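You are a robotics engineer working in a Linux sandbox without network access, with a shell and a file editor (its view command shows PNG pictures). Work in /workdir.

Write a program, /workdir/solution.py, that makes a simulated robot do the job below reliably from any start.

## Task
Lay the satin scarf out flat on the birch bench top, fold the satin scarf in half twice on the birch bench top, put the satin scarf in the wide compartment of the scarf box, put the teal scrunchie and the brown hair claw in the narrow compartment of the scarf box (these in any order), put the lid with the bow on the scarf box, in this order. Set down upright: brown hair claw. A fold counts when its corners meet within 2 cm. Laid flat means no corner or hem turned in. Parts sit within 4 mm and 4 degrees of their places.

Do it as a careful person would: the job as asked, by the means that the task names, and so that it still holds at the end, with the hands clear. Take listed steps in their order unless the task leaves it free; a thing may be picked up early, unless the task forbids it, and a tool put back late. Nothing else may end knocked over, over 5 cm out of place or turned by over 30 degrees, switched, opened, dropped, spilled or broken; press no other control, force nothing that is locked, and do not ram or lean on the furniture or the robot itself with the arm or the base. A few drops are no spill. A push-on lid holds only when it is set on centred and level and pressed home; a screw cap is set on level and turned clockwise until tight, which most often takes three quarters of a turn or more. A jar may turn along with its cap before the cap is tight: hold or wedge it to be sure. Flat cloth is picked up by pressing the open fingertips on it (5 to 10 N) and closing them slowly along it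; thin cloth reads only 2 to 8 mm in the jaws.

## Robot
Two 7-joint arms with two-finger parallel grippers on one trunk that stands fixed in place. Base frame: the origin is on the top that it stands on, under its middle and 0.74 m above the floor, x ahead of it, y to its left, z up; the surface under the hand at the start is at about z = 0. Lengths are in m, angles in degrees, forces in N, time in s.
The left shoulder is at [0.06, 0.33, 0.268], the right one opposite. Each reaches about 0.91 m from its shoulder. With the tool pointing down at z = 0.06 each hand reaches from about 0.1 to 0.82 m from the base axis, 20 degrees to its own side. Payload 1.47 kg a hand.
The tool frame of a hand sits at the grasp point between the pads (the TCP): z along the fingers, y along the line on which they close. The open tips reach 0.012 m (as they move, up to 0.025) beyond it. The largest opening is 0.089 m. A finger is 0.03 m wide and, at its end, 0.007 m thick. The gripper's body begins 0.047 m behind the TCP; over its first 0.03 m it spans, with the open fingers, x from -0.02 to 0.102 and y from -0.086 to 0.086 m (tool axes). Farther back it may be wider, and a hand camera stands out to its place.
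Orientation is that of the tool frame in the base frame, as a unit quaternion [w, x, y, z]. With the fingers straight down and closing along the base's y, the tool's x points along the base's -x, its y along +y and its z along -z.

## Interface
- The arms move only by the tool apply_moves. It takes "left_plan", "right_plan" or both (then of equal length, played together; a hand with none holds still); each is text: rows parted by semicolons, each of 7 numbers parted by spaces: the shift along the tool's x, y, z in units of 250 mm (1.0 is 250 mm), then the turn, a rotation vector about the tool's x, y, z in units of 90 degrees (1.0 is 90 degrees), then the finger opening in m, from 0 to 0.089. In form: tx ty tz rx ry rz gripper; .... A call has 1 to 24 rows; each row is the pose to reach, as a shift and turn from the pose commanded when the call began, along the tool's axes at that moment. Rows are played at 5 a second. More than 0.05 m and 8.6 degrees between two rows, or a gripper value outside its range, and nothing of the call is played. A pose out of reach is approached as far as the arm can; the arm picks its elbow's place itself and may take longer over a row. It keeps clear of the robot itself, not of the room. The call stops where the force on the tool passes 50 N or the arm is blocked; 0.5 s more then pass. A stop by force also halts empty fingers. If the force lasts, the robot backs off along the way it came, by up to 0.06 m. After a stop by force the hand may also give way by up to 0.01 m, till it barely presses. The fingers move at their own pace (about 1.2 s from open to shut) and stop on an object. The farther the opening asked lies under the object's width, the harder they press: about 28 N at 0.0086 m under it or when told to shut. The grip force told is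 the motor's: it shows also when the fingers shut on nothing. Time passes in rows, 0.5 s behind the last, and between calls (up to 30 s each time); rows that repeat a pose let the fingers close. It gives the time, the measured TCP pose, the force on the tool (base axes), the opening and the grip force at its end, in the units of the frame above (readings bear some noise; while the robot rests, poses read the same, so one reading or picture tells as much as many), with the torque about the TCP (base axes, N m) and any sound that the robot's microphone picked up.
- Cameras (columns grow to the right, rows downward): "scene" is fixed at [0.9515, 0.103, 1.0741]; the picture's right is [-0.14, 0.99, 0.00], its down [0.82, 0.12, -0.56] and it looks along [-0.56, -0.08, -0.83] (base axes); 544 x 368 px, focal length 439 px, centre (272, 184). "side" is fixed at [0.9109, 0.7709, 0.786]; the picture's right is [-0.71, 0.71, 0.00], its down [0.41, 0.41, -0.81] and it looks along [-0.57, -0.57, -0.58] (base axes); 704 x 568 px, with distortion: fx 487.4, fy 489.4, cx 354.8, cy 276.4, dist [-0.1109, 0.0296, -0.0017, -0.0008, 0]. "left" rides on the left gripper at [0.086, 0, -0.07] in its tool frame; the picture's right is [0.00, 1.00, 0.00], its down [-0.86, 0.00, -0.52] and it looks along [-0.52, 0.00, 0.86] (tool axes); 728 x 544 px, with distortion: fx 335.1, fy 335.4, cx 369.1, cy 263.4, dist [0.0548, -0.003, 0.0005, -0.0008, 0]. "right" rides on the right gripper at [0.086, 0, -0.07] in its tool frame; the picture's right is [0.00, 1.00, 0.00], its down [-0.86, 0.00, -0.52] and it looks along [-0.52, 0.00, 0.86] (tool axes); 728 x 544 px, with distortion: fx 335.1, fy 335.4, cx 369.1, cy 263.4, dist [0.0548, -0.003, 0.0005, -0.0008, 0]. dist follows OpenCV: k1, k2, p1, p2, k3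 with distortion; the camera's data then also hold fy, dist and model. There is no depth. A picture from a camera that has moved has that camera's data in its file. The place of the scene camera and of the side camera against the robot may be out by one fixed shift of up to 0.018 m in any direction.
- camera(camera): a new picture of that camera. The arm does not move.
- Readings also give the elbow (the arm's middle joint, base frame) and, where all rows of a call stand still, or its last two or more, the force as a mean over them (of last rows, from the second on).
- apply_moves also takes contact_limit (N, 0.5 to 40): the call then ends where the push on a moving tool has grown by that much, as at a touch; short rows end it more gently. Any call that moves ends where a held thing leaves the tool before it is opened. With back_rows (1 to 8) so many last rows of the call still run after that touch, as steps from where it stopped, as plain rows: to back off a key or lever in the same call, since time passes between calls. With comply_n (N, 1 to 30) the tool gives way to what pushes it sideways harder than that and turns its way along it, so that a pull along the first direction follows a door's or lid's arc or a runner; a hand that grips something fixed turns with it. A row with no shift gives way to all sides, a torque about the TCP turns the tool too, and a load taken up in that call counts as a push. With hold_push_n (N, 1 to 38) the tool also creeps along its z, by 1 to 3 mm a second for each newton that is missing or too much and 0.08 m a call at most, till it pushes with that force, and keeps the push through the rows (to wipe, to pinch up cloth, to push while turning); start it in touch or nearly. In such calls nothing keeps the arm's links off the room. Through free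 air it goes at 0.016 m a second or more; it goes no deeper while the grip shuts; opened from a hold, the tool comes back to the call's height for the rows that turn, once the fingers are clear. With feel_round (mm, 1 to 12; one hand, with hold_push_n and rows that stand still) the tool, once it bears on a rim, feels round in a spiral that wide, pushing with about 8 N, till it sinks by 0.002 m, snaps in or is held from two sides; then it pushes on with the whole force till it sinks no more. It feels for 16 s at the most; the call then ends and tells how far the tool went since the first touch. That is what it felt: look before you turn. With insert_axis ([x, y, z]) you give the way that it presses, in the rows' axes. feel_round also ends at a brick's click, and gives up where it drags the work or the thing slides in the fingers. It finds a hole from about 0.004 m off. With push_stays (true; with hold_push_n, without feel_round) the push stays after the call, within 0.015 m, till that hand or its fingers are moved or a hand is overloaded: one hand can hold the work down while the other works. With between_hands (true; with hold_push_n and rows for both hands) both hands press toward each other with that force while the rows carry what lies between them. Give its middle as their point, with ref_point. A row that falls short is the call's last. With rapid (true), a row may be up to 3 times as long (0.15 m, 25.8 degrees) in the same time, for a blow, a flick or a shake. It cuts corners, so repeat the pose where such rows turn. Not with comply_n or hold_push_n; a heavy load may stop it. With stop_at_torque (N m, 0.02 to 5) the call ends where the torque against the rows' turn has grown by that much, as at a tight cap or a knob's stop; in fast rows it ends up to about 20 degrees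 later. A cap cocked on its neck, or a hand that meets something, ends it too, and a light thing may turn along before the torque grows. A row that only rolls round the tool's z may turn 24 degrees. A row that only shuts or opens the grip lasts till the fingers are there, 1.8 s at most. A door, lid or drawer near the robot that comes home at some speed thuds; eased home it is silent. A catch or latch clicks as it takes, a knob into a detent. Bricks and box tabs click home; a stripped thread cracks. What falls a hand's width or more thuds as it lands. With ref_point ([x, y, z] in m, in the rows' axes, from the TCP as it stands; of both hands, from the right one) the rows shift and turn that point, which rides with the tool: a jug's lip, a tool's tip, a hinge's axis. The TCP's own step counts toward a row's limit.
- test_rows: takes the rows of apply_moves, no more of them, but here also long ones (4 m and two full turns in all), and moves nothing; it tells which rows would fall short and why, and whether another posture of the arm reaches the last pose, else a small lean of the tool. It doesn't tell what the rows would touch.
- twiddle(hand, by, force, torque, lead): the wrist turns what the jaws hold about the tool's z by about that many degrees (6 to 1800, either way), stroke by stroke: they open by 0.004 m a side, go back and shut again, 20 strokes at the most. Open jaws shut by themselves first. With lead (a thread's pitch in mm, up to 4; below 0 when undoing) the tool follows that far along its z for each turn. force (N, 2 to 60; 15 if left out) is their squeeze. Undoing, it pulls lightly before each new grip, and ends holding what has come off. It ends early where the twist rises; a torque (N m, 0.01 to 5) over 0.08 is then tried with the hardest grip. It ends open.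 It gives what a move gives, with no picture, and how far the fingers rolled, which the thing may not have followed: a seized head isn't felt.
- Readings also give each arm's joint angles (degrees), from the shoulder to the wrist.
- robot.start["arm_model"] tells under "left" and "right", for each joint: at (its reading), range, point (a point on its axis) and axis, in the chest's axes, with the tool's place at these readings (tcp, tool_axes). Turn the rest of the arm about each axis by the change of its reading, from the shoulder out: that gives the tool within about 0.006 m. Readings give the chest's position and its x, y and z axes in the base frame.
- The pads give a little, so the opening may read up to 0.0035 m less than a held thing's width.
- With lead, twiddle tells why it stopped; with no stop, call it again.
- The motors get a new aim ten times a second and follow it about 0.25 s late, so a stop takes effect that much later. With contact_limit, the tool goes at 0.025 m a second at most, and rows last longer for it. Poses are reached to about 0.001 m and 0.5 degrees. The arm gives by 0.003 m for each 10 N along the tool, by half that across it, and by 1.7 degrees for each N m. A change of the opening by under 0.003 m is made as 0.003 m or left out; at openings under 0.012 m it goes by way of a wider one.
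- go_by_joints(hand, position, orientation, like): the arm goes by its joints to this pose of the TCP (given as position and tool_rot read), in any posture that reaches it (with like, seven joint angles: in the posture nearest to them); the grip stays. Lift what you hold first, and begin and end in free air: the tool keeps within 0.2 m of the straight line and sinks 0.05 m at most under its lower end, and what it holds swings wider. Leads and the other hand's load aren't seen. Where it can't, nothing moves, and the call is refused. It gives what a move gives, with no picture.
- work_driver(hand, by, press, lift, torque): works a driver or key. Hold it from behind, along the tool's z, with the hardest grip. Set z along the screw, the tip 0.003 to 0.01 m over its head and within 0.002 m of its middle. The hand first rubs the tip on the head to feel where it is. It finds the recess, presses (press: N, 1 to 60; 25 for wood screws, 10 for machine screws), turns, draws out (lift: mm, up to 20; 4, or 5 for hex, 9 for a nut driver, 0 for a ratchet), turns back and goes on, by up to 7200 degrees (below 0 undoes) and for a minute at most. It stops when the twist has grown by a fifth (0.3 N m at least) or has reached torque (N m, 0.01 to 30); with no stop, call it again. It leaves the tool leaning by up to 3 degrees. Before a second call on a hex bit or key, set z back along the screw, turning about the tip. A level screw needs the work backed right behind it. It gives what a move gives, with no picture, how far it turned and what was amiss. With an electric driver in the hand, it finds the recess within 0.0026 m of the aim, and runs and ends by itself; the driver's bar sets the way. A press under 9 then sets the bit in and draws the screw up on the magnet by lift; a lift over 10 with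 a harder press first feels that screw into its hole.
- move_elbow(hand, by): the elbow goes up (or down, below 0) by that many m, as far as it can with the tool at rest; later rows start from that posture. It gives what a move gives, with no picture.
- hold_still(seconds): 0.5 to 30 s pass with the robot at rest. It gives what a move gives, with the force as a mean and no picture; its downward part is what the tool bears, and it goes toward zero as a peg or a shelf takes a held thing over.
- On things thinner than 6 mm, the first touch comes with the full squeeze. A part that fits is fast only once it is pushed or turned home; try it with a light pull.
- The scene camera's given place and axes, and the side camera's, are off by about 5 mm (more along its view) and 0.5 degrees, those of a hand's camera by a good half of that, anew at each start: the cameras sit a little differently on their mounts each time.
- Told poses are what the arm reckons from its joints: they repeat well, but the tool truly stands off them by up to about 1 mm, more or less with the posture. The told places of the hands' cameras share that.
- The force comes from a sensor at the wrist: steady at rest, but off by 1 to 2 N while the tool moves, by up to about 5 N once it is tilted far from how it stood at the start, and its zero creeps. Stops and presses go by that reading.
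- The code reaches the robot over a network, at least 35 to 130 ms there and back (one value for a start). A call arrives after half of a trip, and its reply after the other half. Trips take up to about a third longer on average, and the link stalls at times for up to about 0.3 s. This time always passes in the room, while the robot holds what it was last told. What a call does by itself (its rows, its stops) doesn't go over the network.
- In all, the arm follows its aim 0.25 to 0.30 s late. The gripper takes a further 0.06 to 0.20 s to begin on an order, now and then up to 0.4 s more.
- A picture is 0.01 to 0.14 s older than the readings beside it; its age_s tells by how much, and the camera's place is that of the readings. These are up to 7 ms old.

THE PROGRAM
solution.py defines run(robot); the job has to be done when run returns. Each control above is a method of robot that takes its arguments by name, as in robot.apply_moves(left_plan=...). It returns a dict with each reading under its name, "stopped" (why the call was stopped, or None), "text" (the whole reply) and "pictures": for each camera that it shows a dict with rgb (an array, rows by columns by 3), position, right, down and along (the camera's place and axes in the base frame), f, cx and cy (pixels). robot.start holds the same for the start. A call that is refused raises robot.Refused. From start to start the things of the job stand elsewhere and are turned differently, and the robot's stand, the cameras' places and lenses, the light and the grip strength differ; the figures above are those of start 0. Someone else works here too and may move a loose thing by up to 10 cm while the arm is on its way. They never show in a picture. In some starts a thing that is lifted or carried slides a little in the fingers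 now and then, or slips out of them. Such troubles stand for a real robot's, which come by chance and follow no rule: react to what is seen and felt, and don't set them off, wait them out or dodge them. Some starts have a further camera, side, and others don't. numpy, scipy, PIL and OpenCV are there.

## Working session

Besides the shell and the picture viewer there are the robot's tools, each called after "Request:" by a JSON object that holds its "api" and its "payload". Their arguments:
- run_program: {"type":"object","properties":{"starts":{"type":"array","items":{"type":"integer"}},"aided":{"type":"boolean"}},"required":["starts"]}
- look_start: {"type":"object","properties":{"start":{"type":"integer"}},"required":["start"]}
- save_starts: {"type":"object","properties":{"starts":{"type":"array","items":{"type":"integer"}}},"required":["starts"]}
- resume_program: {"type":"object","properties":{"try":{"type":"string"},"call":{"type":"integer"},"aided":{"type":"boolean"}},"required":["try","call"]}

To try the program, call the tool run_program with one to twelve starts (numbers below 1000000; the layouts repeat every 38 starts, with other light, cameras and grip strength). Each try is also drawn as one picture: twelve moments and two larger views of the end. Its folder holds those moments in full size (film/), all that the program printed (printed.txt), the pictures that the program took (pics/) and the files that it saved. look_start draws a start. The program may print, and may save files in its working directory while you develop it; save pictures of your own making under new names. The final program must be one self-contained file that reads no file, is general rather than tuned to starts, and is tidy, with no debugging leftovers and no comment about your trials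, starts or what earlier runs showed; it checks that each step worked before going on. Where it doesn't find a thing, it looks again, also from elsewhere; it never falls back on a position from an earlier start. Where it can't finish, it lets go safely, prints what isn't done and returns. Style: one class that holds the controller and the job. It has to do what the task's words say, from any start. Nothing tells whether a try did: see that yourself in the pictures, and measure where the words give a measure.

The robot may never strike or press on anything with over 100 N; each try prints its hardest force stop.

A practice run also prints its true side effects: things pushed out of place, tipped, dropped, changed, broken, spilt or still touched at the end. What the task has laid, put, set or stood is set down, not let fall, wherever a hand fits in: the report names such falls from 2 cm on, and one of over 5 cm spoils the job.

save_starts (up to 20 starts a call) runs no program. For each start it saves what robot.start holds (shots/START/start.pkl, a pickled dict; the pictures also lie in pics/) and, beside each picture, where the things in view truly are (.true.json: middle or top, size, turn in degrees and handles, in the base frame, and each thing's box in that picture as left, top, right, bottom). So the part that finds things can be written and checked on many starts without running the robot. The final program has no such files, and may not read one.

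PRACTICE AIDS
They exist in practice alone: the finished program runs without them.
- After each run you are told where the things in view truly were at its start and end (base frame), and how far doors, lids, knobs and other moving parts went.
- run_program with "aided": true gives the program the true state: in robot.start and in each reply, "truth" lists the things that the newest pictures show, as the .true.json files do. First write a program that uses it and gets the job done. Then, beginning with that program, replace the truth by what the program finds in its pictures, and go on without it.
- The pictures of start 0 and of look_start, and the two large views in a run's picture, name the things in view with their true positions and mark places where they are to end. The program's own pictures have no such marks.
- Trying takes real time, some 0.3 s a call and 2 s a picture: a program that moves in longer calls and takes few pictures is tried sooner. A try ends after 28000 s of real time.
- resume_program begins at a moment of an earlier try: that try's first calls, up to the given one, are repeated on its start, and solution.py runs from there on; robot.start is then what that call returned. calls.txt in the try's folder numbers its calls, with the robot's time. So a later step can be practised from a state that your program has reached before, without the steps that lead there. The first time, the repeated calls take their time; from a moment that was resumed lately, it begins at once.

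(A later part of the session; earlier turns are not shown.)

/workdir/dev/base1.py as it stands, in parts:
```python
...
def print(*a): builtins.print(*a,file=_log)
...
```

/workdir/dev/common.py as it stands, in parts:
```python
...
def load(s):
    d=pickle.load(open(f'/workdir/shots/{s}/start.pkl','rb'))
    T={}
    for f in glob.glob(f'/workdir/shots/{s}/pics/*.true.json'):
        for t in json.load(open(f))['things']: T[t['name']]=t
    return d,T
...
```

View /tmp/ab.png

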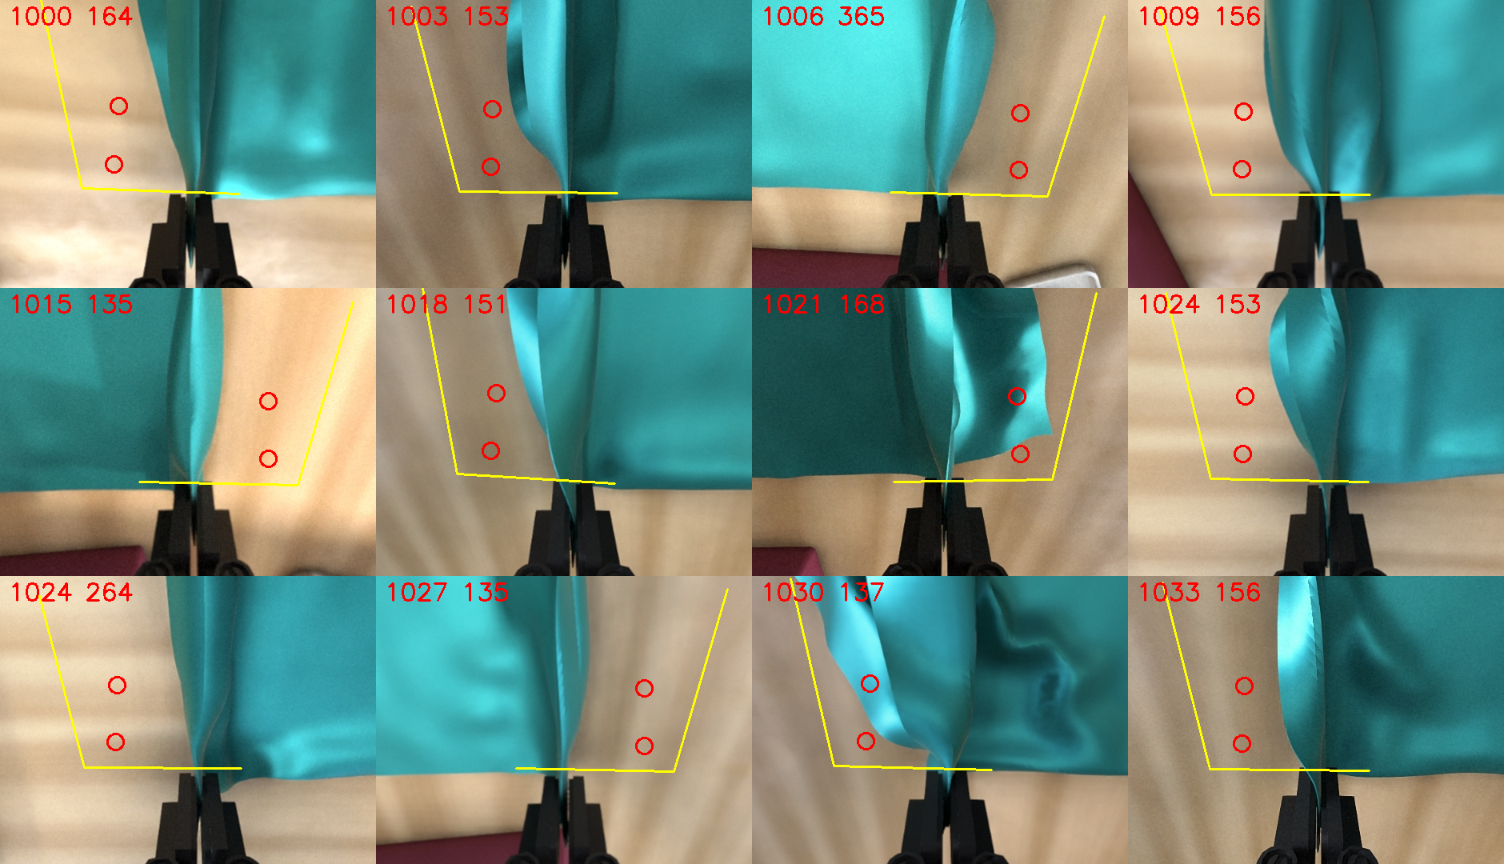

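```bash
cd /workdir/runs; ls 033_start764; for d in 033_* 032_*; do f=$(ls $d/*.txt | grep -v "printed\|calls" | head -1); echo "== $d"; grep -h "ERR fold2\|ERR box\|SNAP\|NOTE behind" $f | cut -c1-130 | sed 's/\[[0-9 ]*\] [01]\.[0-9]*//'; done
```

```text
calls.txt
film
film.png
log.txt
p001_scene.pkl
p001_scene.png
p003_left.pkl
p003_left.png
p005_left.pkl
p005_left.png
p007_right.pkl
p007_right.png
p009_right.pkl
p009_right.png
p011_left.pkl
p011_left.png
p014_left.pkl
p014_left.png
p016_right.pkl
p016_right.png
p019_right.pkl
p019_right.png
p022_right.pkl
p022_right.png
p024_right.pkl
p024_right.png
p035_right.pkl
p035_right.png
p038_right.pkl
p038_right.png
p055_left.pkl
p055_left.png
p074_right.pkl
p074_right.png
p076_left.pkl
p076_left.png
p077_right.pkl
p077_right.png
p086_left.pkl
p086_left.png
p087_right.pkl
p087_right.png
p089_left.pkl
p089_left.png
p090_right.pkl
p090_right.png
p097_right.pkl
p097_right.png
p099_left.pkl
p099_left.png
p100_right.pkl
p100_right.png
p110_left.pkl
p110_left.png
p111_right.pkl
p111_right.png
p113_left.pkl
p113_left.png
p114_right.pkl
p114_right.png
p122_right.pkl
p122_right.png
p133_left.pkl
p133_left.png
p139_left.pkl
p139_left.png
p149_left.pkl
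p149_left.png
p151_left.pkl
p151_left.png
pics
printed.txt
solution.py
== 033_start760
ERR fold2 True 12  [14 19 11 8][-79 -78 -79 -81]
== 033_start764
ERR fold2 True 37  [-13 5 -22 -8][105 93 117 112]
SNAP under [-5 16 -12 1][-4 -13 10 6]
SNAP held True 2.5 [-10 16 -10 4][-1 -14 10 6]
ERR box True 25  [-16 8 0 8][1 -6 2 3]
== 033_start768
ERR fold2 True 12  [3 13 6 2][86 86 88 87]
SNAP under [-6 8 1 -3][-3 -3 4 2]
SNAP held True 2.6 [-8 8 2 -3][-2 -3 3 2]
ERR box True 20  [-13 2 7 4][3 4 -3 -4]
== 033_start771
ERR fold2 True 16  [0 7 2 7][87 88 90 92]
SNAP under [-4 2 -2 3][-3 -3 2 3]
SNAP held True 2.5 [-3 3 -2 3][-3 -3 2 4]
ERR box True 10  [-4 2 2 -1][-1 1 -3 3]
== 033_start773
ERR fold2 True 16  [6 16 3 2][-100 -98 -100 -95]
SNAP under [-2 5 0 -2][2 4 -6 -1]
SNAP held True 2.7 [-3 4 1 -1][3 5 -6 -1]
ERR box True 25  [-13 -8 12 9][-4 -2 3 3]
== 033_start774
ERR fold2 True 17  [-5 10 3 -2][102 97 101 102]
SNAP under [-5 8 1 -4][0 -5 3 2]
SNAP held True 2.6 [-11 10 3 -2][7 -7 0 0]
ERR box True 39  [-24 9 8 7][9 -2 0 -7]
== 033_start777
ERR fold2 True 14  [7 20 20 17][-90 -89 -88 -83]
SNAP under [-10 5 5 1][-1 1 -2 3]
SNAP held True 2.3 [-12 6 5 2][-2 1 -2 3]
ERR box True 34  [-20 5 7 9][-8 -1 1 9]
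== 033_start781
ERR fold2 True 15  [-3 11 9 6][86 89 93 87]
SNAP under [-8 6 3 0][-3 -2 5 -1]
SNAP held True 2.4 [-9 6 3 0][-1 -2 5 -1]
ERR box True 32  [-20 7 7 7][8 1 0 -8]
== 033_start783
ERR fold2 True 16  [1 10 8 6][86 90 94 87]
SNAP under [-6 4 1 0][-5 -1 6 0]
SNAP held True 2.3 [-7 5 2 0][-5 -1 6 0]
== 033_start784
== 033_start787
ERR fold2 True 9  [5 12 6 8][83 83 86 89]
SNAP under [-7 6 0 1][-4 -5 3 6]
SNAP held True 2.6 [-13 8 3 2][-1 -6 2 5]
ERR box True 25  [-17 8 5 3][2 -3 -2 2]
== 033_start791
ERR fold2 True 14  [3 9 6 1][83 80 92 90]
SNAP under [-3 4 2 -3][-5 -7 8 5]
SNAP held True 2.4 [-3 4 2 -3][-5 -8 8 5]
ERR box True 10  [-1 3 1 -4][-5 -4 4 4]
== 032_start760
ERR fold2 True 18  [-1 7 5 5][74 82 85 86]
SNAP under [-6 1 3 3][-9 -3 6 6]
SNAP held True 2.5 [-9 0 5 4][-8 -2 5 6]
ERR box True 22  [-4 -1 5 0][-10 0 2 7]
== 032_start764
ERR fold2 True 15  [-10 -5 -6 -1][81 83 84 84]
SNAP under [-6 1 0 4][-3 -3 3 3]
SNAP held True 2.5 [-7 1 1 5][-4 -3 4 4]
ERR box True 22  [-6 -2 4 4][-1 0 -3 3]
== 032_start767
ERR fold2 False 351  [-351 -354 -7 -3][84 82 100 95]
ERR fold2 True 12  [-6 5 2 5][88 84 90 86]
SNAP under [-7 4 0 4][1 -3 2 0]
== 032_start768
ERR fold2 True 20  [2 14 19 16][80 84 81 84]
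SNAP under [-8 2 5 2][0 1 -2 1]
SNAP held True 2.6 [-14 4 6 4][4 0 -4 0]
ERR box True 23  [-16 4 6 6][3 3 -2 -3]
== 032_start771
ERR fold2 True 9  [-16 -7 -9 -11][68 69 65 61]
SNAP under [-4 4 1 -1][4 2 -2 -4]
SNAP held True 2.9 [-4 4 1 -1][4 2 -2 -4]
ERR box True 8  [-4 3 1 -1][4 3 -3 -4]
== 032_start773
ERR fold2 True 20  [-12 3 -6 -6][-80 -89 -92 -91]
SNAP under [-7 8 0 -1][8 0 -4 -3]
SNAP held True 2.4 [-15 8 3 3][5 0 -3 -2]
ERR box True 24  [-15 4 4 6][0 -2 -2 3]
== 032_start777
ERR fold2 False 354  [-348 -359 -10 -6][88 83 130 117]
== 032_start781
ERR fold2 True 11  [-10 -1 -3 -6][95 91 93 91]
SNAP under [-10 6 3 1][5 -3 0 -2]
SNAP held True 2.4 [-12 7 4 0][5 -4 -1 -1]
ERR box False 53  [11 18 2 -31][5 6 0 -11]
== 032_start784
ERR fold2 True 18  [1 11 12 12][86 89 90 86]
SNAP under [-6 2 2 3][-4 -1 5 0]
SNAP held True 2.5 [-4 1 1 2][-4 -1 4 1]
ERR box True 13  [-3 3 2 -2][1 -4 2 1]
SNAP held False 40.3 [-7 0 5 2][-7 -8 8 7]
ERR box True 21  [-7 0 5 2][-7 -8 8 7]
SNAP under [-14 3 7 4][-12 -10 12 10]
SNAP held True 2.5 [-14 2 8 4][-10 -10 11 10]
ERR box False 29  [-2 7 -6 1][-13 -8 16 5]
== 032_start787
ERR fold2 False 351 [350 173 354 172] 2.01 [-349 -350 1 1][76 79 87 85]
ERR fold2 True 17  [-2 5 7 8][83 86 91 90]
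SNAP under [-7 2 2 4][-5 -4 5 4]
SNAP held True 2.6 [-8 1 2 4][-4 -5 4 5]
ERR box False 23  [-8 2 1 5][-6 -10 12 4]
== 032_start791
ERR fold2 True 20  [-7 1 3 7][99 97 103 98]
SNAP under [-6 0 1 5][0 -3 4 -1]
SNAP held True 2.4 [-8 0 1 7][1 -4 4 -1]
ERR box True 33  [-16 -9 11 14][6 2 -4 -4]
== 032_start794
```

```bash
cd /workdir/runs; diff 032_start764/solution.py 033_start764/solution.py | cut -c1-170 | head -90; for d in 033_* 032_*; do echo $d $(grep -h "ERR z.*at \[" $d/log.txt | cut -c1-60) "|" $(grep -h "ERR z" $d/log.txt | grep -v "at \[" | tail -1)  $(grep -h "^HELD\|NOTE jam" $d/log.txt | tr '\n' ' '); done
```

```text
50c50
< SCOOP_HANG = 0.13
---
> SCOOP_HANG = 0.142
153a154
>         self.square_lays = []
216c217,218
<         lean = 200 * over(0.26, length(outward)) - np.minimum(200 * over(length(outward), far), 55)
---
>         near = np.maximum(over(0.26, length(outward)), np.minimum(over(0.24 + 0.4 * z, length(outward)), 0.11))
>         lean = 200 * near - np.minimum(200 * over(length(outward), far), 55)
926a929,941
>     def square_lay(self, side):
>         """The lay that trails the scarf from a whole hem toward one side of the work area, set so as to ease the arms."""
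>         lays = []
>         for turn, shift in itertools.product(side + np.array([0, -12, 12]), [(0, 0), *way(side + np.arange(0, 360, 90))]):
>             middle = self.work_place + 0.03 * np.array(shift)
>             lay = Lay(middle + 0.148 * way(turn), way(turn), 0, 0.325, 0.42)
>             grips = [pose(lay.end + 0.15 * way(turn + aside), 0, turn - aside / 2) for aside in (90, -90)]
>             strain = min(self.easiest({hand: [(0, self.carry_path(hand, grip, lay.end, lay)[7:])]
>                                        for hand, grip in zip(hands, grips)})[0] for hands in (HANDS, HANDS[::-1]))
>             cramped = over(0.03, self.room(oblong(middle, turn, (SCARF, SCARF))).min())
>             lays.append((strain + 0.25 * abs(turn - side) + 3 * length(shift) + 400 * cramped, lay))
>         return min(lays, key=lambda entry: entry[0])[1]
> 
970,972c985,987
<             for ahead in way(self.work_turn + np.arange(0, 360, 90)):
<                 turn = wrap(heading(-ahead) - heading(leftward(grips[1][0] - grips[0][0])))
<                 lays.append((0.003 * abs(turn), Lay(self.work_place + 0.148 * ahead, ahead, turn, 0.325, 0.42)))
---
>             for lay in self.square_lays:
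>                 turn = wrap(heading(-lay.ahead) - heading(leftward(grips[1][0] - grips[0][0])))
>                 lays.append((0.003 * abs(turn), lay._replace(turn=turn)))
984,985c999,1001
<                 if strain < MAX_STRAIN and doubt + strain / 4 < best[0]:
<                     best = (doubt + strain / 4, chosen, poses, lay)
---
>                 cost = doubt + strain / 4 + over(strain, MAX_STRAIN) / 2
>                 if strain < 2 * MAX_STRAIN and cost < best[0]:
>                     best = (cost, chosen, poses, lay)
1044c1060
<                 span = goal - corner - (2 * depth - 0.006) * ahead
---
>                 span = goal - corner - (2 * depth - 0.006 * layers) * ahead
1143c1159
<     def is_folded(self, outline, times):
---
>     def is_folded(self, outline, times, slack=0.0):
1148c1164
<         return abs(share - 1) < 0.03 + 0.03 * times and -0.022 < excess.min() < excess.max() < 0.014
---
>         return abs(share - 1) < 0.03 + 0.03 * times + 3 * slack and np.abs(excess + 0.004).max() < 0.018 + slack
1166c1182
<         """The strain and the paths by which the right hand raises a crease and the left slides a finger under it."""
---
>         """The strain and the paths by which the right hand raises a crease, the left takes it, and the right leaves."""
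1167a1184
>         homeward = -leftward(way(self.bearing("right", crease)))
1168a1186
>             away = 0.03 * np.sign(aside) * closed_end + 0.1 * inward
1170c1188,1189
<                 raises.append((cost + 3 * (aside < 0), [grip] + [shifted(grip, -0.015 * inward, CREASE_LIFT)] * 3))
---
>                 leaving = [shifted(grip, away + far * homeward, CLEAR_HEIGHT) for far in (0, 0.1)]
>                 raises.append((cost + 3 * (aside < 0), [grip] + [shifted(grip, -0.015 * inward, CREASE_LIFT)] * 3 + leaving))
1174c1193
<                                                for x, z in [*stages, (SCOOP_DEPTH, 0.024)]]))
---
>                                                for x, z in [*stages] + [(SCOOP_DEPTH, 0.024)] * 3]))
1187c1206
<                 self.play({"left": np.linspace(*under[2:], 8)}, {"left": np.linspace(SCOOP_OPENING, 0, 8)})
---
>                 self.play({"left": np.linspace(*under[2:4], 8)}, {"left": np.linspace(SCOOP_OPENING, 0, 8)})
1199c1218
<         self.move({"right": shifted(self.aim["right"], 0.03 * away, 0.045)})
---
>         self.move({"right": [shifted(self.aim["right"], 0.03 * away, 0.045), paths["right"][4]]})
1217c1236
<             if not self.is_folded(outline, 2):
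---
>             if not self.is_folded(outline, 2, slack=0.007):
1335a1355
>         self.square_lays = [self.square_lay(self.work_turn + side) for side in range(0, 360, 90)]
1471c1491
< JOB=[];MAXWALL=2820
---
> JOB=[];MAXWALL=1720
1512,1513c1532,1533
<     def is_folded(s,o,n):
<         r=super().is_folded(o,n);c=s.corners_of(o);e=s.errs()[[1,5][n-1]];name='box' if s.o is None else 'fold%d'%n
033_start760 | ERR z [9 2 1 0] at NOTE jam ['right'] HELD 2.1 2.1 HELD 3.6 2.9 HELD 2.5
033_start764 ERR z [10 5 5 4] at [2 -4] | ERR z [8 0 0 0] at HELD 2.0 2.0 HELD 3.1 2.8 HELD 2.5
033_start768 ERR z [10 9 7 6] at [7 -5] | ERR z [13 7 5 2] at HELD 1.9 1.9 HELD 2.9 2.6 NOTE jam ['right'] HELD 2.6
033_start771 ERR z [13 13 6 4] at [-17 -5] | ERR z [11 16 4 1] at HELD 2.1 2.1 HELD 3.6 3.2 NOTE jam ['right'] HELD 12.3
033_start773 ERR z [9 9 5 5] at [7 2] | ERR z [7 7 2 0] at HELD 1.6 2.0 HELD 3.6 3.2 HELD 3.6
033_start774 ERR z [19 7 5 4] at [-9 -3] | ERR z [8 4 1 1] at HELD 1.9 1.9 HELD 3.5 3.2 HELD 2.6
033_start777 ERR z [6 10 5 4] at [9 -1] | ERR z [6 8 1 0] at HELD 2.1 2.1 HELD 3.6 2.7 HELD 2.3
033_start781 ERR z [5 10 5 4] at [1 -5] | ERR z [3 9 1 0] at HELD 2.0 2.0 HELD 2.9 4.0 HELD 2.4
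033_start783 | ERR z [16 15 4 1] at HELD 2.0 2.0 HELD 3.1 2.3 HELD 2.7
033_start784 | ERR z [7 0 2 2] at NOTE jam ['left'] HELD 1.4 2.2 HELD 2.5 2.5
033_start787 ERR z [7 8 5 5] at [-4 -7] | ERR z [4 4 1 0] at HELD 1.9 1.9 HELD 3.5 2.9 NOTE jam ['right'] HELD 2.6
033_start791 ERR z [7 6 5 4] at [-12 -6] | ERR z [5 5 1 0] at HELD 2.0 2.0 HELD 2.8 3.2 HELD 2.4
032_start760 | HELD 2.1 2.1 HELD 2.9 3.6 HELD 4.4
032_start764 | HELD 2.0 2.0 HELD 3.6 2.8 HELD 2.8
032_start767 | HELD 2.0 2.0 NOTE jam ['right'] HELD 4.4 8.3 HELD 3.6 3.2 HELD 2.0
032_start768 | HELD 1.9 1.9 HELD 2.9 2.6 HELD 2.6
032_start771 | HELD 2.1 2.1 HELD 5.1 2.5 NOTE jam ['right'] HELD 3.6
032_start773 | HELD 2.0 2.0 HELD 2.4 4.4 HELD 2.4
032_start777 | NOTE jam ['left'] NOTE jam ['right'] HELD 2.1 2.1 NOTE jam ['left'] HELD 2.7 34.0 NOTE jam ['right', 'left'] HELD 2.3 3.2
032_start781 | HELD 2.0 2.0 HELD 2.9 3.5 NOTE jam ['right'] HELD 2.4
032_start784 | HELD 2.2 2.2 HELD 2.9 2.5 HELD 2.9 NOTE jam ['left'] HELD 2.5 HELD 2.9
032_start787 | NOTE jam ['left'] HELD 1.9 1.9 HELD 0.0 3.2 HELD 3.2 3.2 HELD 3.8 NOTE jam ['left']
032_start791 | HELD 2.0 2.0 HELD 4.0 2.8 HELD 3.6
032_start794 |
```

```bash
cd /workdir/runs; python3 - <<'E'
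import glob,cv2,numpy as np,re
rows=[]
for r in ['033_start771','033_start791','033_start774','033_start777','033_start781','033_start787']:
    L=open(r+'/log.txt').read().splitlines()
    row=[]
    for tag in ('over_fold2','under','held','box'):
        t=[l.split() for l in L if l.startswith('TAG') and l.split()[2]==tag][-1]
        n=int(t[1]);f=(glob.glob(f'{r}/p{n:03d}_*.png')+glob.glob(f'{r}/p{n-1:03d}_*.png'))[0]
        im=cv2.imread(f)
        if tag=='over_fold2': im=im[130:400,190:550].copy()
        im=cv2.resize(im,(440,329));cv2.putText(im,r[-3:]+tag,(10,25),0,.8,(0,0,255),2);row.append(im)
    rows.append(np.hstack(row))
cv2.imwrite('/tmp/ab.png',np.vstack(rows))
E
```

```text
(no output)
```

View /tmp/ab.png

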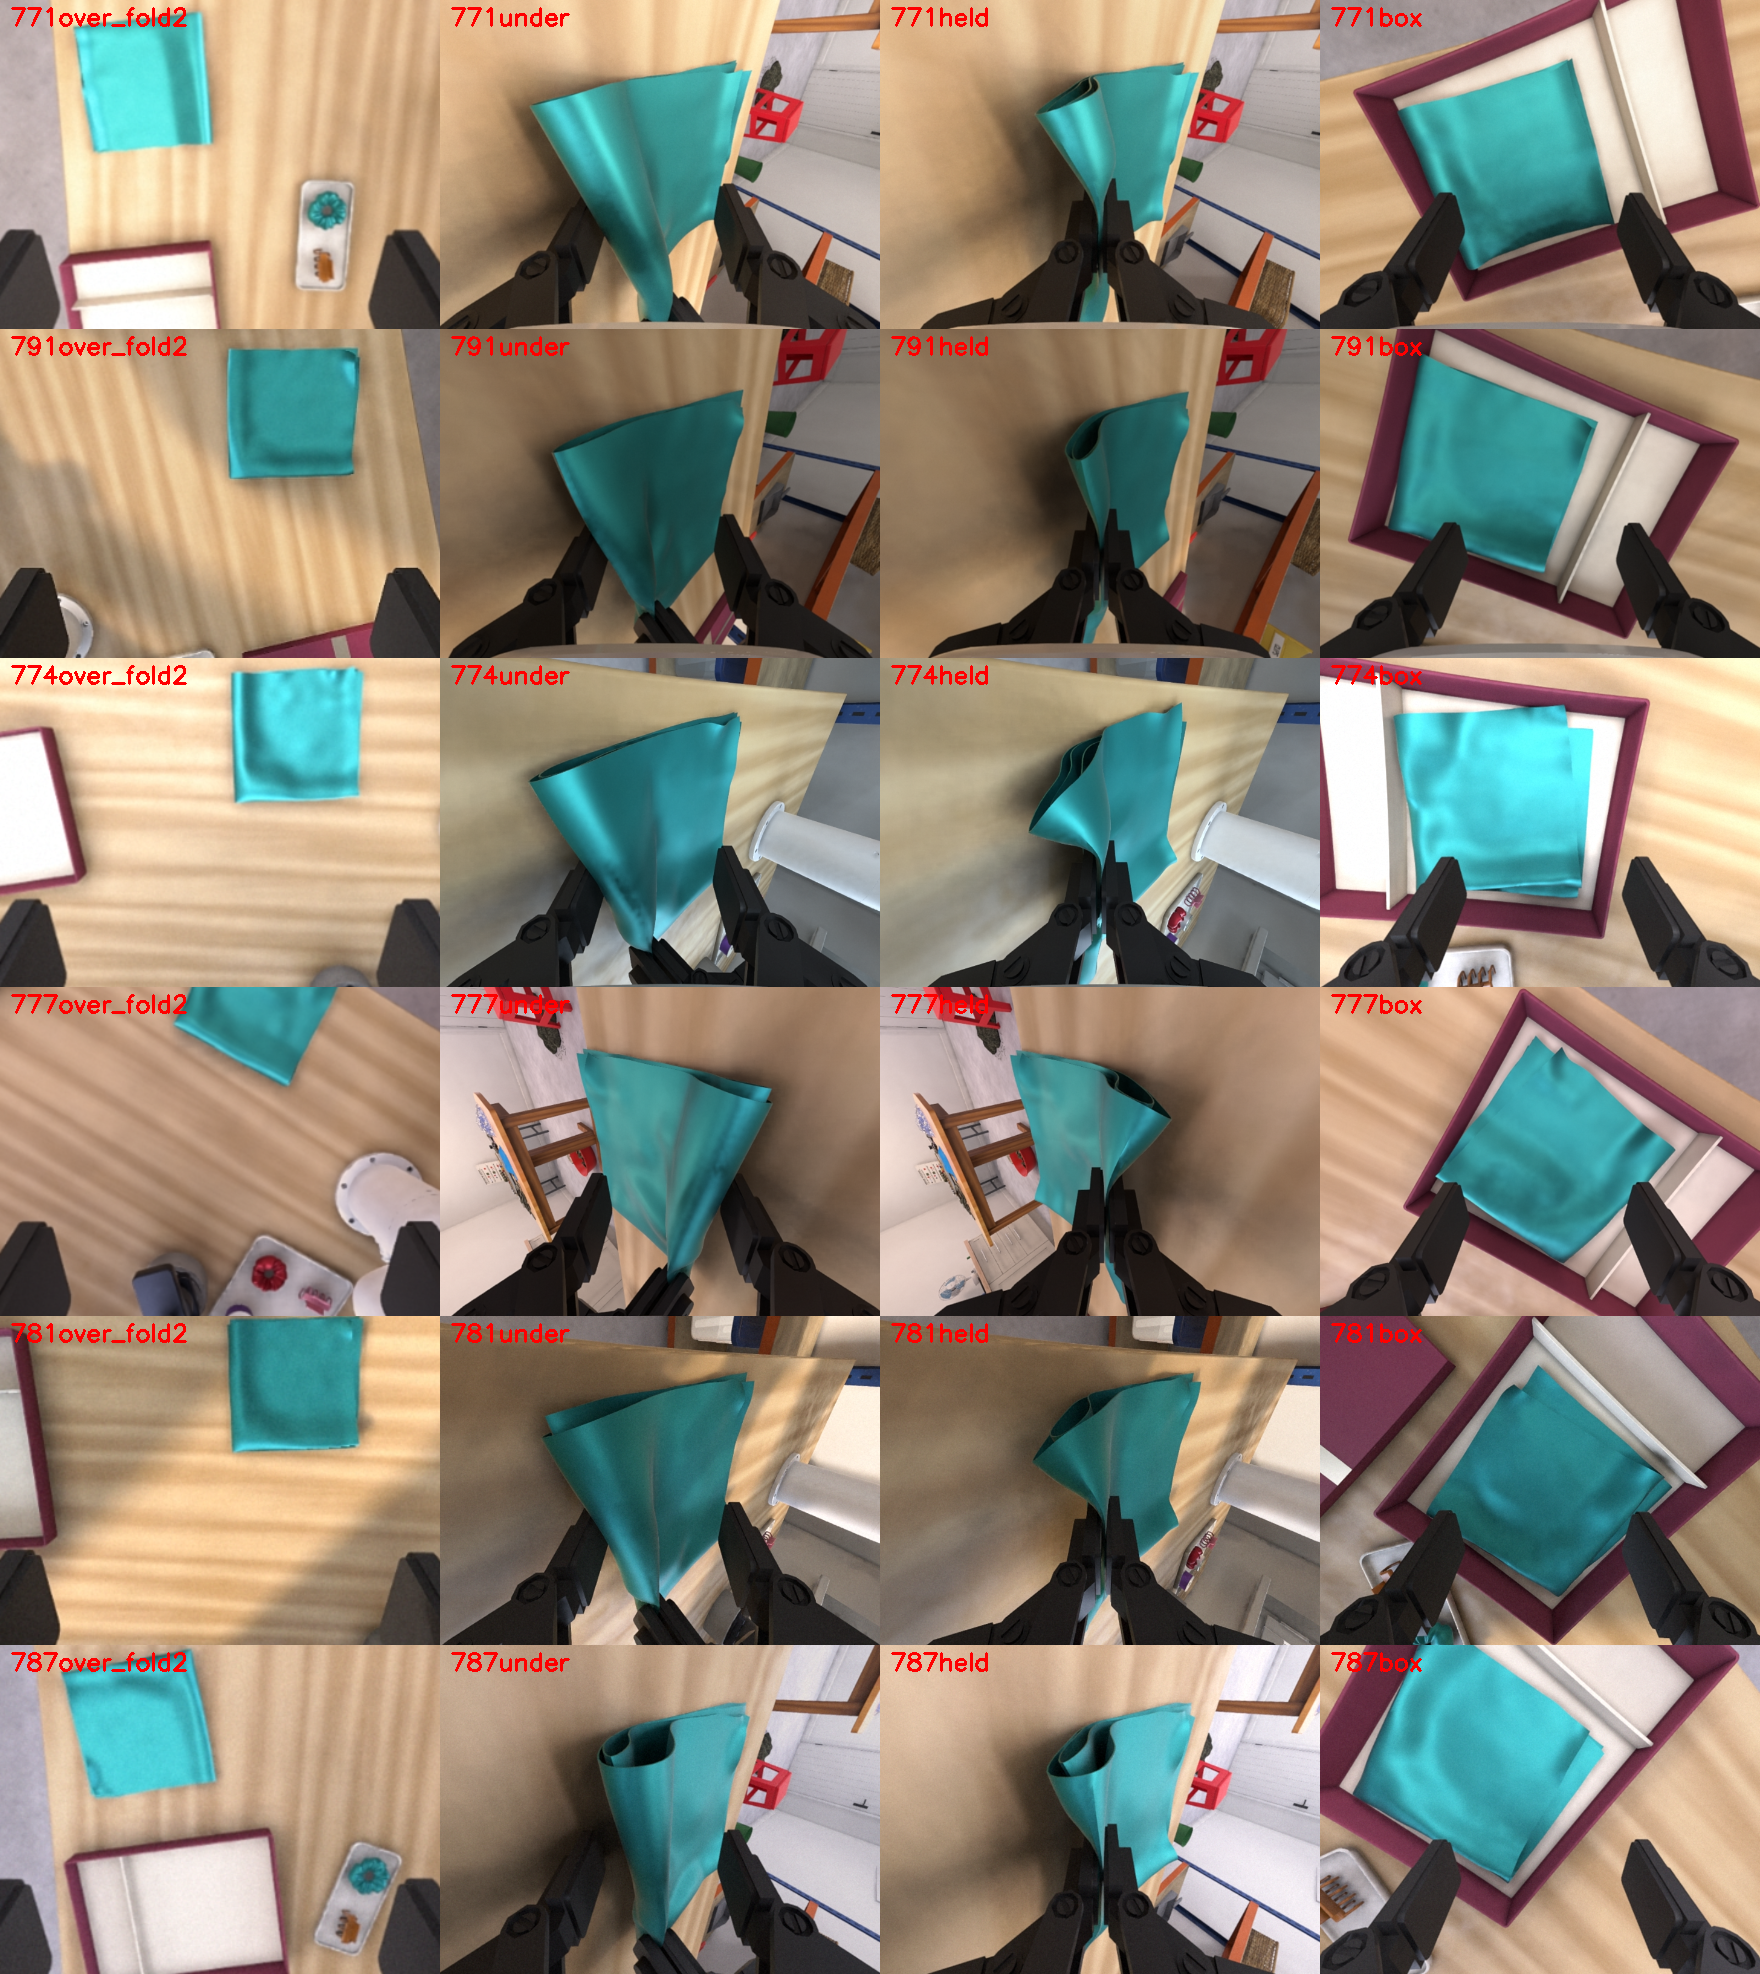

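```bash
cd /workdir/runs; python3 - <<'E'
import glob,re,pickle,numpy as np
last=None
for r in sorted(glob.glob('0[23]*')):
    try: L=open(r+'/log.txt').read().splitlines()
    except: continue
    if not any(l.startswith('ERR box') for l in L): continue
    S=open(r+'/solution.py').read()
    if r[:3]!=last:
        last=r[:3];print('####',last,re.findall(r'^((?:CREASE|SCOOP)\w+ = [\d.]+)',S,re.M),re.findall(r'"right": (high.*?)\}',S),re.findall(r'for lean in (\([\d, ]+\)):',S), re.findall(r'stages = (.*)',S))
    out=[]
    for l in L:
        if l.startswith('TAG') and l.split()[2]=='under':
            n=int(l.split()[1]);f=glob.glob(f'{r}/p{n:03d}_*.pkl')
            if f:
                d=pickle.load(open(f[0],'rb'));z=-0.515*np.array(d['down'])+0.857*np.array(d['along']);out.append('lean%.0f'%np.degrees(np.arccos(-z[2]/np.linalg.norm(z))))
        if l.startswith('XFER'): out.append('X'+l[4:].split('t=')[-1][3:70])
        if l.startswith('ERR box'): out.append('=>'+l.split()[3]+' '+''.join(re.findall(r'\[[^\]]*\]',l)[-2:]))
        if l.startswith('HELD') and len(l.split())==2: out.append(l)
        if l.startswith(('VAR','CFG','SET')): out.append(l[:70])
    print(r[:3],r[9:],' '.join(out)[:330])
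E
```

```text
#### 032 ['CREASE_LIFT = 0.04', 'SCOOP_OPENING = 0.065', 'SCOOP_DEPTH = 0.036', 'SCOOP_HANG = 0.13', 'SCOOP_ASIDE = 0.018'] ['high if by_its_tip else 0.4 * low + 0.6 * high'] ['(45, 35, 25)'] ['np.array([[-0.03, 0.05], [-0.02, 0.004], [0.016, 0.004]]) + SCOOP_OPENING / 2 * way(lean)']
032 760 X [-5 3 1 1][-8 0 3 4] HELD 4.4 lean45 =>22 [-4 -1 5 0][-10 0 2 7]
032 764 X [-4 0 -1 4][-2 0 1 1] HELD 2.8 lean45 =>22 [-6 -2 4 4][-1 0 -3 3]
032 768 X [-11 1 6 3][-2 2 -2 2] HELD 2.6 lean45 =>23 [-16 4 6 6][3 3 -2 -3]
032 771 X [-5 4 2 0][2 3 -1 -5] HELD 3.6 lean45 =>8 [-4 3 1 -1][4 3 -3 -4]
032 773 X [-7 8 -1 -1][8 -1 -4 -3] HELD 2.4 lean45 =>24 [-15 4 4 6][0 -2 -2 3]
032 781 X [-5 4 2 -1][3 -2 0 -1] HELD 2.4 lean45 =>53 [11 18 2 -31][5 6 0 -11]
032 784 X [-8 2 3 3][-2 1 2 -2] HELD 2.9 lean45 =>13 [-3 3 2 -2][1 -4 2 1] X [-3 3 2 -2][1 -4 2 1] HELD 2.5 =>21 [-7 0 5 2][-7 -8 8 7] X [-7 0 5 2][-7 -8 8 7] HELD 2.9 lean45 =>29 [-2 7 -6 1][-13 -8 16 5]
032 787 X [-7 1 3 4][-4 -2 3 2] HELD 3.8 lean45 =>23 [-8 2 1 5][-6 -10 12 4]
032 791 X [-8 0 2 6][0 -2 4 -1] HELD 3.6 lean45 =>33 [-16 -9 11 14][6 2 -4 -4]
#### 033 ['CREASE_LIFT = 0.04', 'SCOOP_OPENING = 0.065', 'SCOOP_DEPTH = 0.036', 'SCOOP_HANG = 0.142', 'SCOOP_ASIDE = 0.018'] ['high if by_its_tip else 0.4 * low + 0.6 * high'] ['(45, 35, 25)'] ['np.array([[-0.03, 0.05], [-0.02, 0.004], [0.016, 0.004]]) + SCOOP_OPENING / 2 * way(lean)']
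033 764 X [-3 15 -13 1][-2 -14 10 5] HELD 2.5 lean45 =>25 [-16 8 0 8][1 -6 2 3]
033 768 X [-3 7 0 -4][-1 -1 1 0] HELD 2.6 lean45 =>20 [-13 2 7 4][3 4 -3 -4]
033 771 X [-4 3 -2 3][-2 -1 1 3] HELD 12.3 lean45 =>10 [-4 2 2 -1][-1 1 -3 3]
033 773 X [0 9 -3 -5][-2 0 -2 3] HELD 3.6 lean45 =>25 [-13 -8 12 9][-4 -2 3 3]
033 774 X [-7 8 2 -3][2 -4 1 1] HELD 2.6 lean45 =>39 [-24 9 8 7][9 -2 0 -7]
033 777 X [-9 4 4 1][-3 -2 0 5] HELD 2.3 lean45 =>34 [-20 5 7 9][-8 -1 1 9]
033 781 X [-8 5 3 0][-3 0 4 -2] HELD 2.4 lean45 =>32 [-20 7 7 7][8 1 0 -8]
033 787 X [-3 4 -1 0][-2 -3 1 4] HELD 2.6 lean45 =>25 [-17 8 5 3][2 -3 -2 2]
033 791 X [-2 4 1 -3][-3 -6 6 4] HELD 2.4 lean45 =>10 [-1 3 1 -4][-5 -4 4 4]
```

```bash
cd /workdir/runs; diff 033_start764/solution.py 034_start1000/solution.py | cut -c1-170 | grep -v "^<  *def \|^---" | head -110; sed -n 60,100p /workdir/dev/e21.py; grep -c "left2 True" 03[23]*/log.txt | tr '\n' ' '
```

```text
34c34
< PATIENCE = 850
> PATIENCE = 450
40a41
> STROKE_PUSH = 4
52a54,55
> BOXED_TOP = 0.007
> CORNERS_MEET = 0.02
1135c1138
<         change = np.clip(self.corner_offsets(paths, far, ahead, 0.045), -0.012, 0.012) - at_start
>         change = np.clip(self.corner_offsets(paths, far, ahead, 0.045), -0.02, 0.02) - at_start
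1230a1234,1274
>     def top_hem_lag(self, picture, corner, outward, along):
>         """How far the top layer's hem, a faint straight step in the shading, lies back from the loose corner."""
>         depths, runs, lines = np.arange(-0.004, 0.04, 0.0005), np.arange(0.012, 0.08, 0.001), []
>         shade = np.log(self.channels(picture, 0.8)[1] + 10)
>         cloth = ndimage.binary_erosion(self.teal(picture), iterations=5)
>         for slant in np.arange(-0.12, 0.32, 0.02):
>             places = corner + runs[:, None, None] * (along + slant * outward) - depths[:, None] * outward
>             on_cloth = self.sampled(picture, cloth, places, BOXED_TOP)[0] > 0.9
>             slope = ndimage.gaussian_filter(self.sampled(picture, shade, places, BOXED_TOP)[0], (3, 1), order=(0, 1))
>             steps = np.abs(slope - ndimage.median_filter(slope * on_cloth, (1, 19))) * on_cloth
>             lines.append(np.percentile(steps, 30, axis=0))
>         sharpness = np.max(lines, axis=0)
>         return depths[sharpness > max(0.002, sharpness.max() / 2)].max(initial=0)
> 
>     def stroke(self, place, shift):
>         """Slide the boxed scarf's top layer along under the shut fingertips."""
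>         plans = []
>         for hand in HANDS:
>             lean = self.easy_lean(hand, place, 0)
>             z = BOXED_TOP + TIP_HALF_WIDTH * np.sin(np.radians(length(lean))) / 2
>             plans.append(self.easiest({hand: [(0, pose(place, z, heading(shift) + turn, lean)) for turn in (0, 90)]}))
>         hand, (start,) = min(plans, key=lambda plan: plan[0])[1].popitem()
>         self.travel({hand: shifted(start, z=CLEAR_HEIGHT)}, 0.0)
>         self.press_down({hand: start}, STROKE_PUSH)
>         self.move({hand: shifted(self.aim[hand], shift)}, step=0.004, contact_limit=10)
>         self.move({hand: [shifted(self.aim[hand], z=z) for z in (0.006, 0.02, CLEAR_HEIGHT)]})
> 
>     def smooth_scarf(self):
>         """Stroke the top layer out to the loose corner where it has slid back; gives how far it still lags."""
>         aside, outward = way(self.fold_ways)
>         for strokes in itertools.count():
>             picture = self.look_down(self.in_box(WIDE_MIDDLE) + 0.045 * (aside + outward), 0.22)
>             outline = self.scarf_in(picture, BOXED_TOP)[0]
>             if outline is None:
>                 raise Unfinished("the scarf is not in the box")
>             corner = outline[np.argmax(outline @ (aside + 2 * outward))]
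>             lag = self.top_hem_lag(picture, corner, outward, -aside)
>             if lag < 0.012 or strokes == 3:
>                 return lag
>             self.stroke(corner - (lag + 0.03) * outward - 0.03 * aside, min(lag, 0.025) * outward)
> 
1238a1283,1286
>                 if self.smooth_scarf() > CORNERS_MEET:
>                     if self.state["time_s"] < PATIENCE / 2:
>                         break
>                     print("Not quite done: the corners of the scarf have slid over 2 cm apart in the box.")
1440,1557d1487
< 
< import os,re,time,pickle,traceback,builtins
< _log=open('log.txt','w',buffering=1)
<     builtins.print(*[np.round(x,3).tolist() if isinstance(x,(np.ndarray,float)) else x for x in a],file=_log)
< MAXWALL=2500
< class Cap(BaseException): pass
< class Spy:
<         s.r=robot;s.start=dict(robot.start);s.Refused=robot.Refused;s.n=0;s.T={};s.t0=time.time();s.note(s.start)
<         if 'left_position' not in s.start: s.start.update(robot.hold_still(seconds=.5))
<         s.start.setdefault('arm_model',{'left':{'point':[[.06,.33,0]]},'right':{'point':[[.06,-.33,0]]}})
<         s.t=s.start['time_s'];s.last=s.start
<         for t in r.get('truth',[]): s.T[t['name']]=t
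<         if time.time()-s.t0>MAXWALL+60: raise Cap
<         r=s.r.camera(camera=camera);s.n+=1;s.note(r);p=dict(r['pictures'][camera],camera=camera,gap=s.last.get(camera+'_finger_gap'),truth=dict(s.T))
<         cv2.imwrite('p%03d_%s.png'%(s.n,camera),p.pop('rgb')[...,::-1]);pickle.dump(p,open('p%03d_%s.pkl'%(s.n,camera),'wb'))
<         t=s.T.get('satin scarf',{})
<         log('  pic',s.n,camera,t.get('own_corners'),t.get('lies_open'),t.get('top_z'));return r
<             if time.time()-s.t0>MAXWALL: raise Cap
<             w=time.time();r=getattr(s.r,name)(**k);s.n+=1
<             if 'time_s' in r:
<                 hs=[h for h in HANDS if h+'_plan' in k] or HANDS
<                 log('    #%d %s rows %d %s t=%.0f dt=%.1f w=%.0f'%(s.n,name[:5],k.get(hs[0]+'_plan','').count(';')+1,{a:b for a,b in k.items() if 'plan' not in a} or ''
<                     *['|%s %s F%s gap %s/%s J%s'%(h[0],np.round(r[h+'_position'],3).tolist(),r[h+'_wrist_force'],r[h+'_finger_gap'],r[h+'_finger_force'],np.int32(r[h+'_
<                 s.t=r['time_s'];s.last=r
<                 x=[l for l in r['text'].split('\n') if not re.match(r'(left_|right_|chest|time_s|left joints|right joints)',l)]
<                 if x: log('   !',s.n,' / '.join(x)[:260])
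<             return r
<         return call
<     for n in names:
<                 log('>',n,'#%d'%self.robot.n);r=f(self,*a,**k)
<                 if r is not None and len(repr(r))<200: log('<',n,r)
<                 return r
<             return g
<         if hasattr(cls,n): setattr(cls,n,mk(getattr(cls,n),n))
<     start=int(re.findall(r'start(\d+)',os.getcwd())[0]);spy=Spy(robot)
<     try: main(spy,start)
<     except Cap: log('NOTE cap')
<     except Exception: log('CRASH',traceback.format_exc());builtins.print('crash')
<     log('END t=%.0f wall=%.0f'%(spy.t,time.time()-spy.t0))
< 
< 
< JOB=[];MAXWALL=1720
< class Dev(ScarfJob):
<     mode=0;I=np.arange(4);u=way(0);o=None
<         C=s.tc()[s.I,:2];C=C-(C.mean(0) if o is None else o);return mm(C@u)+mm(C@leftward(u))
<         r=super().attempt(step,*a)
<         if r or step.__name__ not in('release','travel'): log('STEP',step.__name__,r,'t=%.0f'%s.robot.t)
<         return r
<         if k: log('NOTE jam',a[0])
<         super().slide_jaws(*a,**k)
<         r=super().cloth_lies_at(h,p);log('TAG',s.robot.n,'left%d'%s.mode,r)
            ok=any(da[i]<.015 and min(db[i-1],db[(i+1)%4])<.015 for i in range(4))
            R.append((d*.4 if ok else d+1,a,b))
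        return sorted(R,key=lambda p:p[0])
    def spread(s,tips,poses,lay): log('NOTE sp%d/%d'%(len(tips),heading(lay.ahead)));super().spread(tips,poses,lay)
def main(robot,start):
    global SCOOP_HANG
    if start in (764,787,791,781,774): SCOOP_HANG=.149
    Dev.assist=start in (768,791,773,781,783,784)
    j=Dev(robot);JOB.append(j);j.run()
032_start760/log.txt:0 032_start764/log.txt:0 032_start767/log.txt:0 032_start768/log.txt:0 032_start771/log.txt:0 032_start773/log.txt:0 032_start777/log.txt:0 032_start781/log.txt:0 032_start784/log.txt:0 032_start787/log.txt:0 032_start791/log.txt:0 032_start794/log.txt:0 033_start760/log.txt:0 033_start764/log.txt:0 033_start768/log.txt:0 033_start771/log.txt:0 033_start773/log.txt:0 033_start774/log.txt:0 033_start777/log.txt:0 033_start781/log.txt:0 033_start783/log.txt:0 033_start784/log.txt:0 033_start787/log.txt:0 033_start791/log.txt:0 
```

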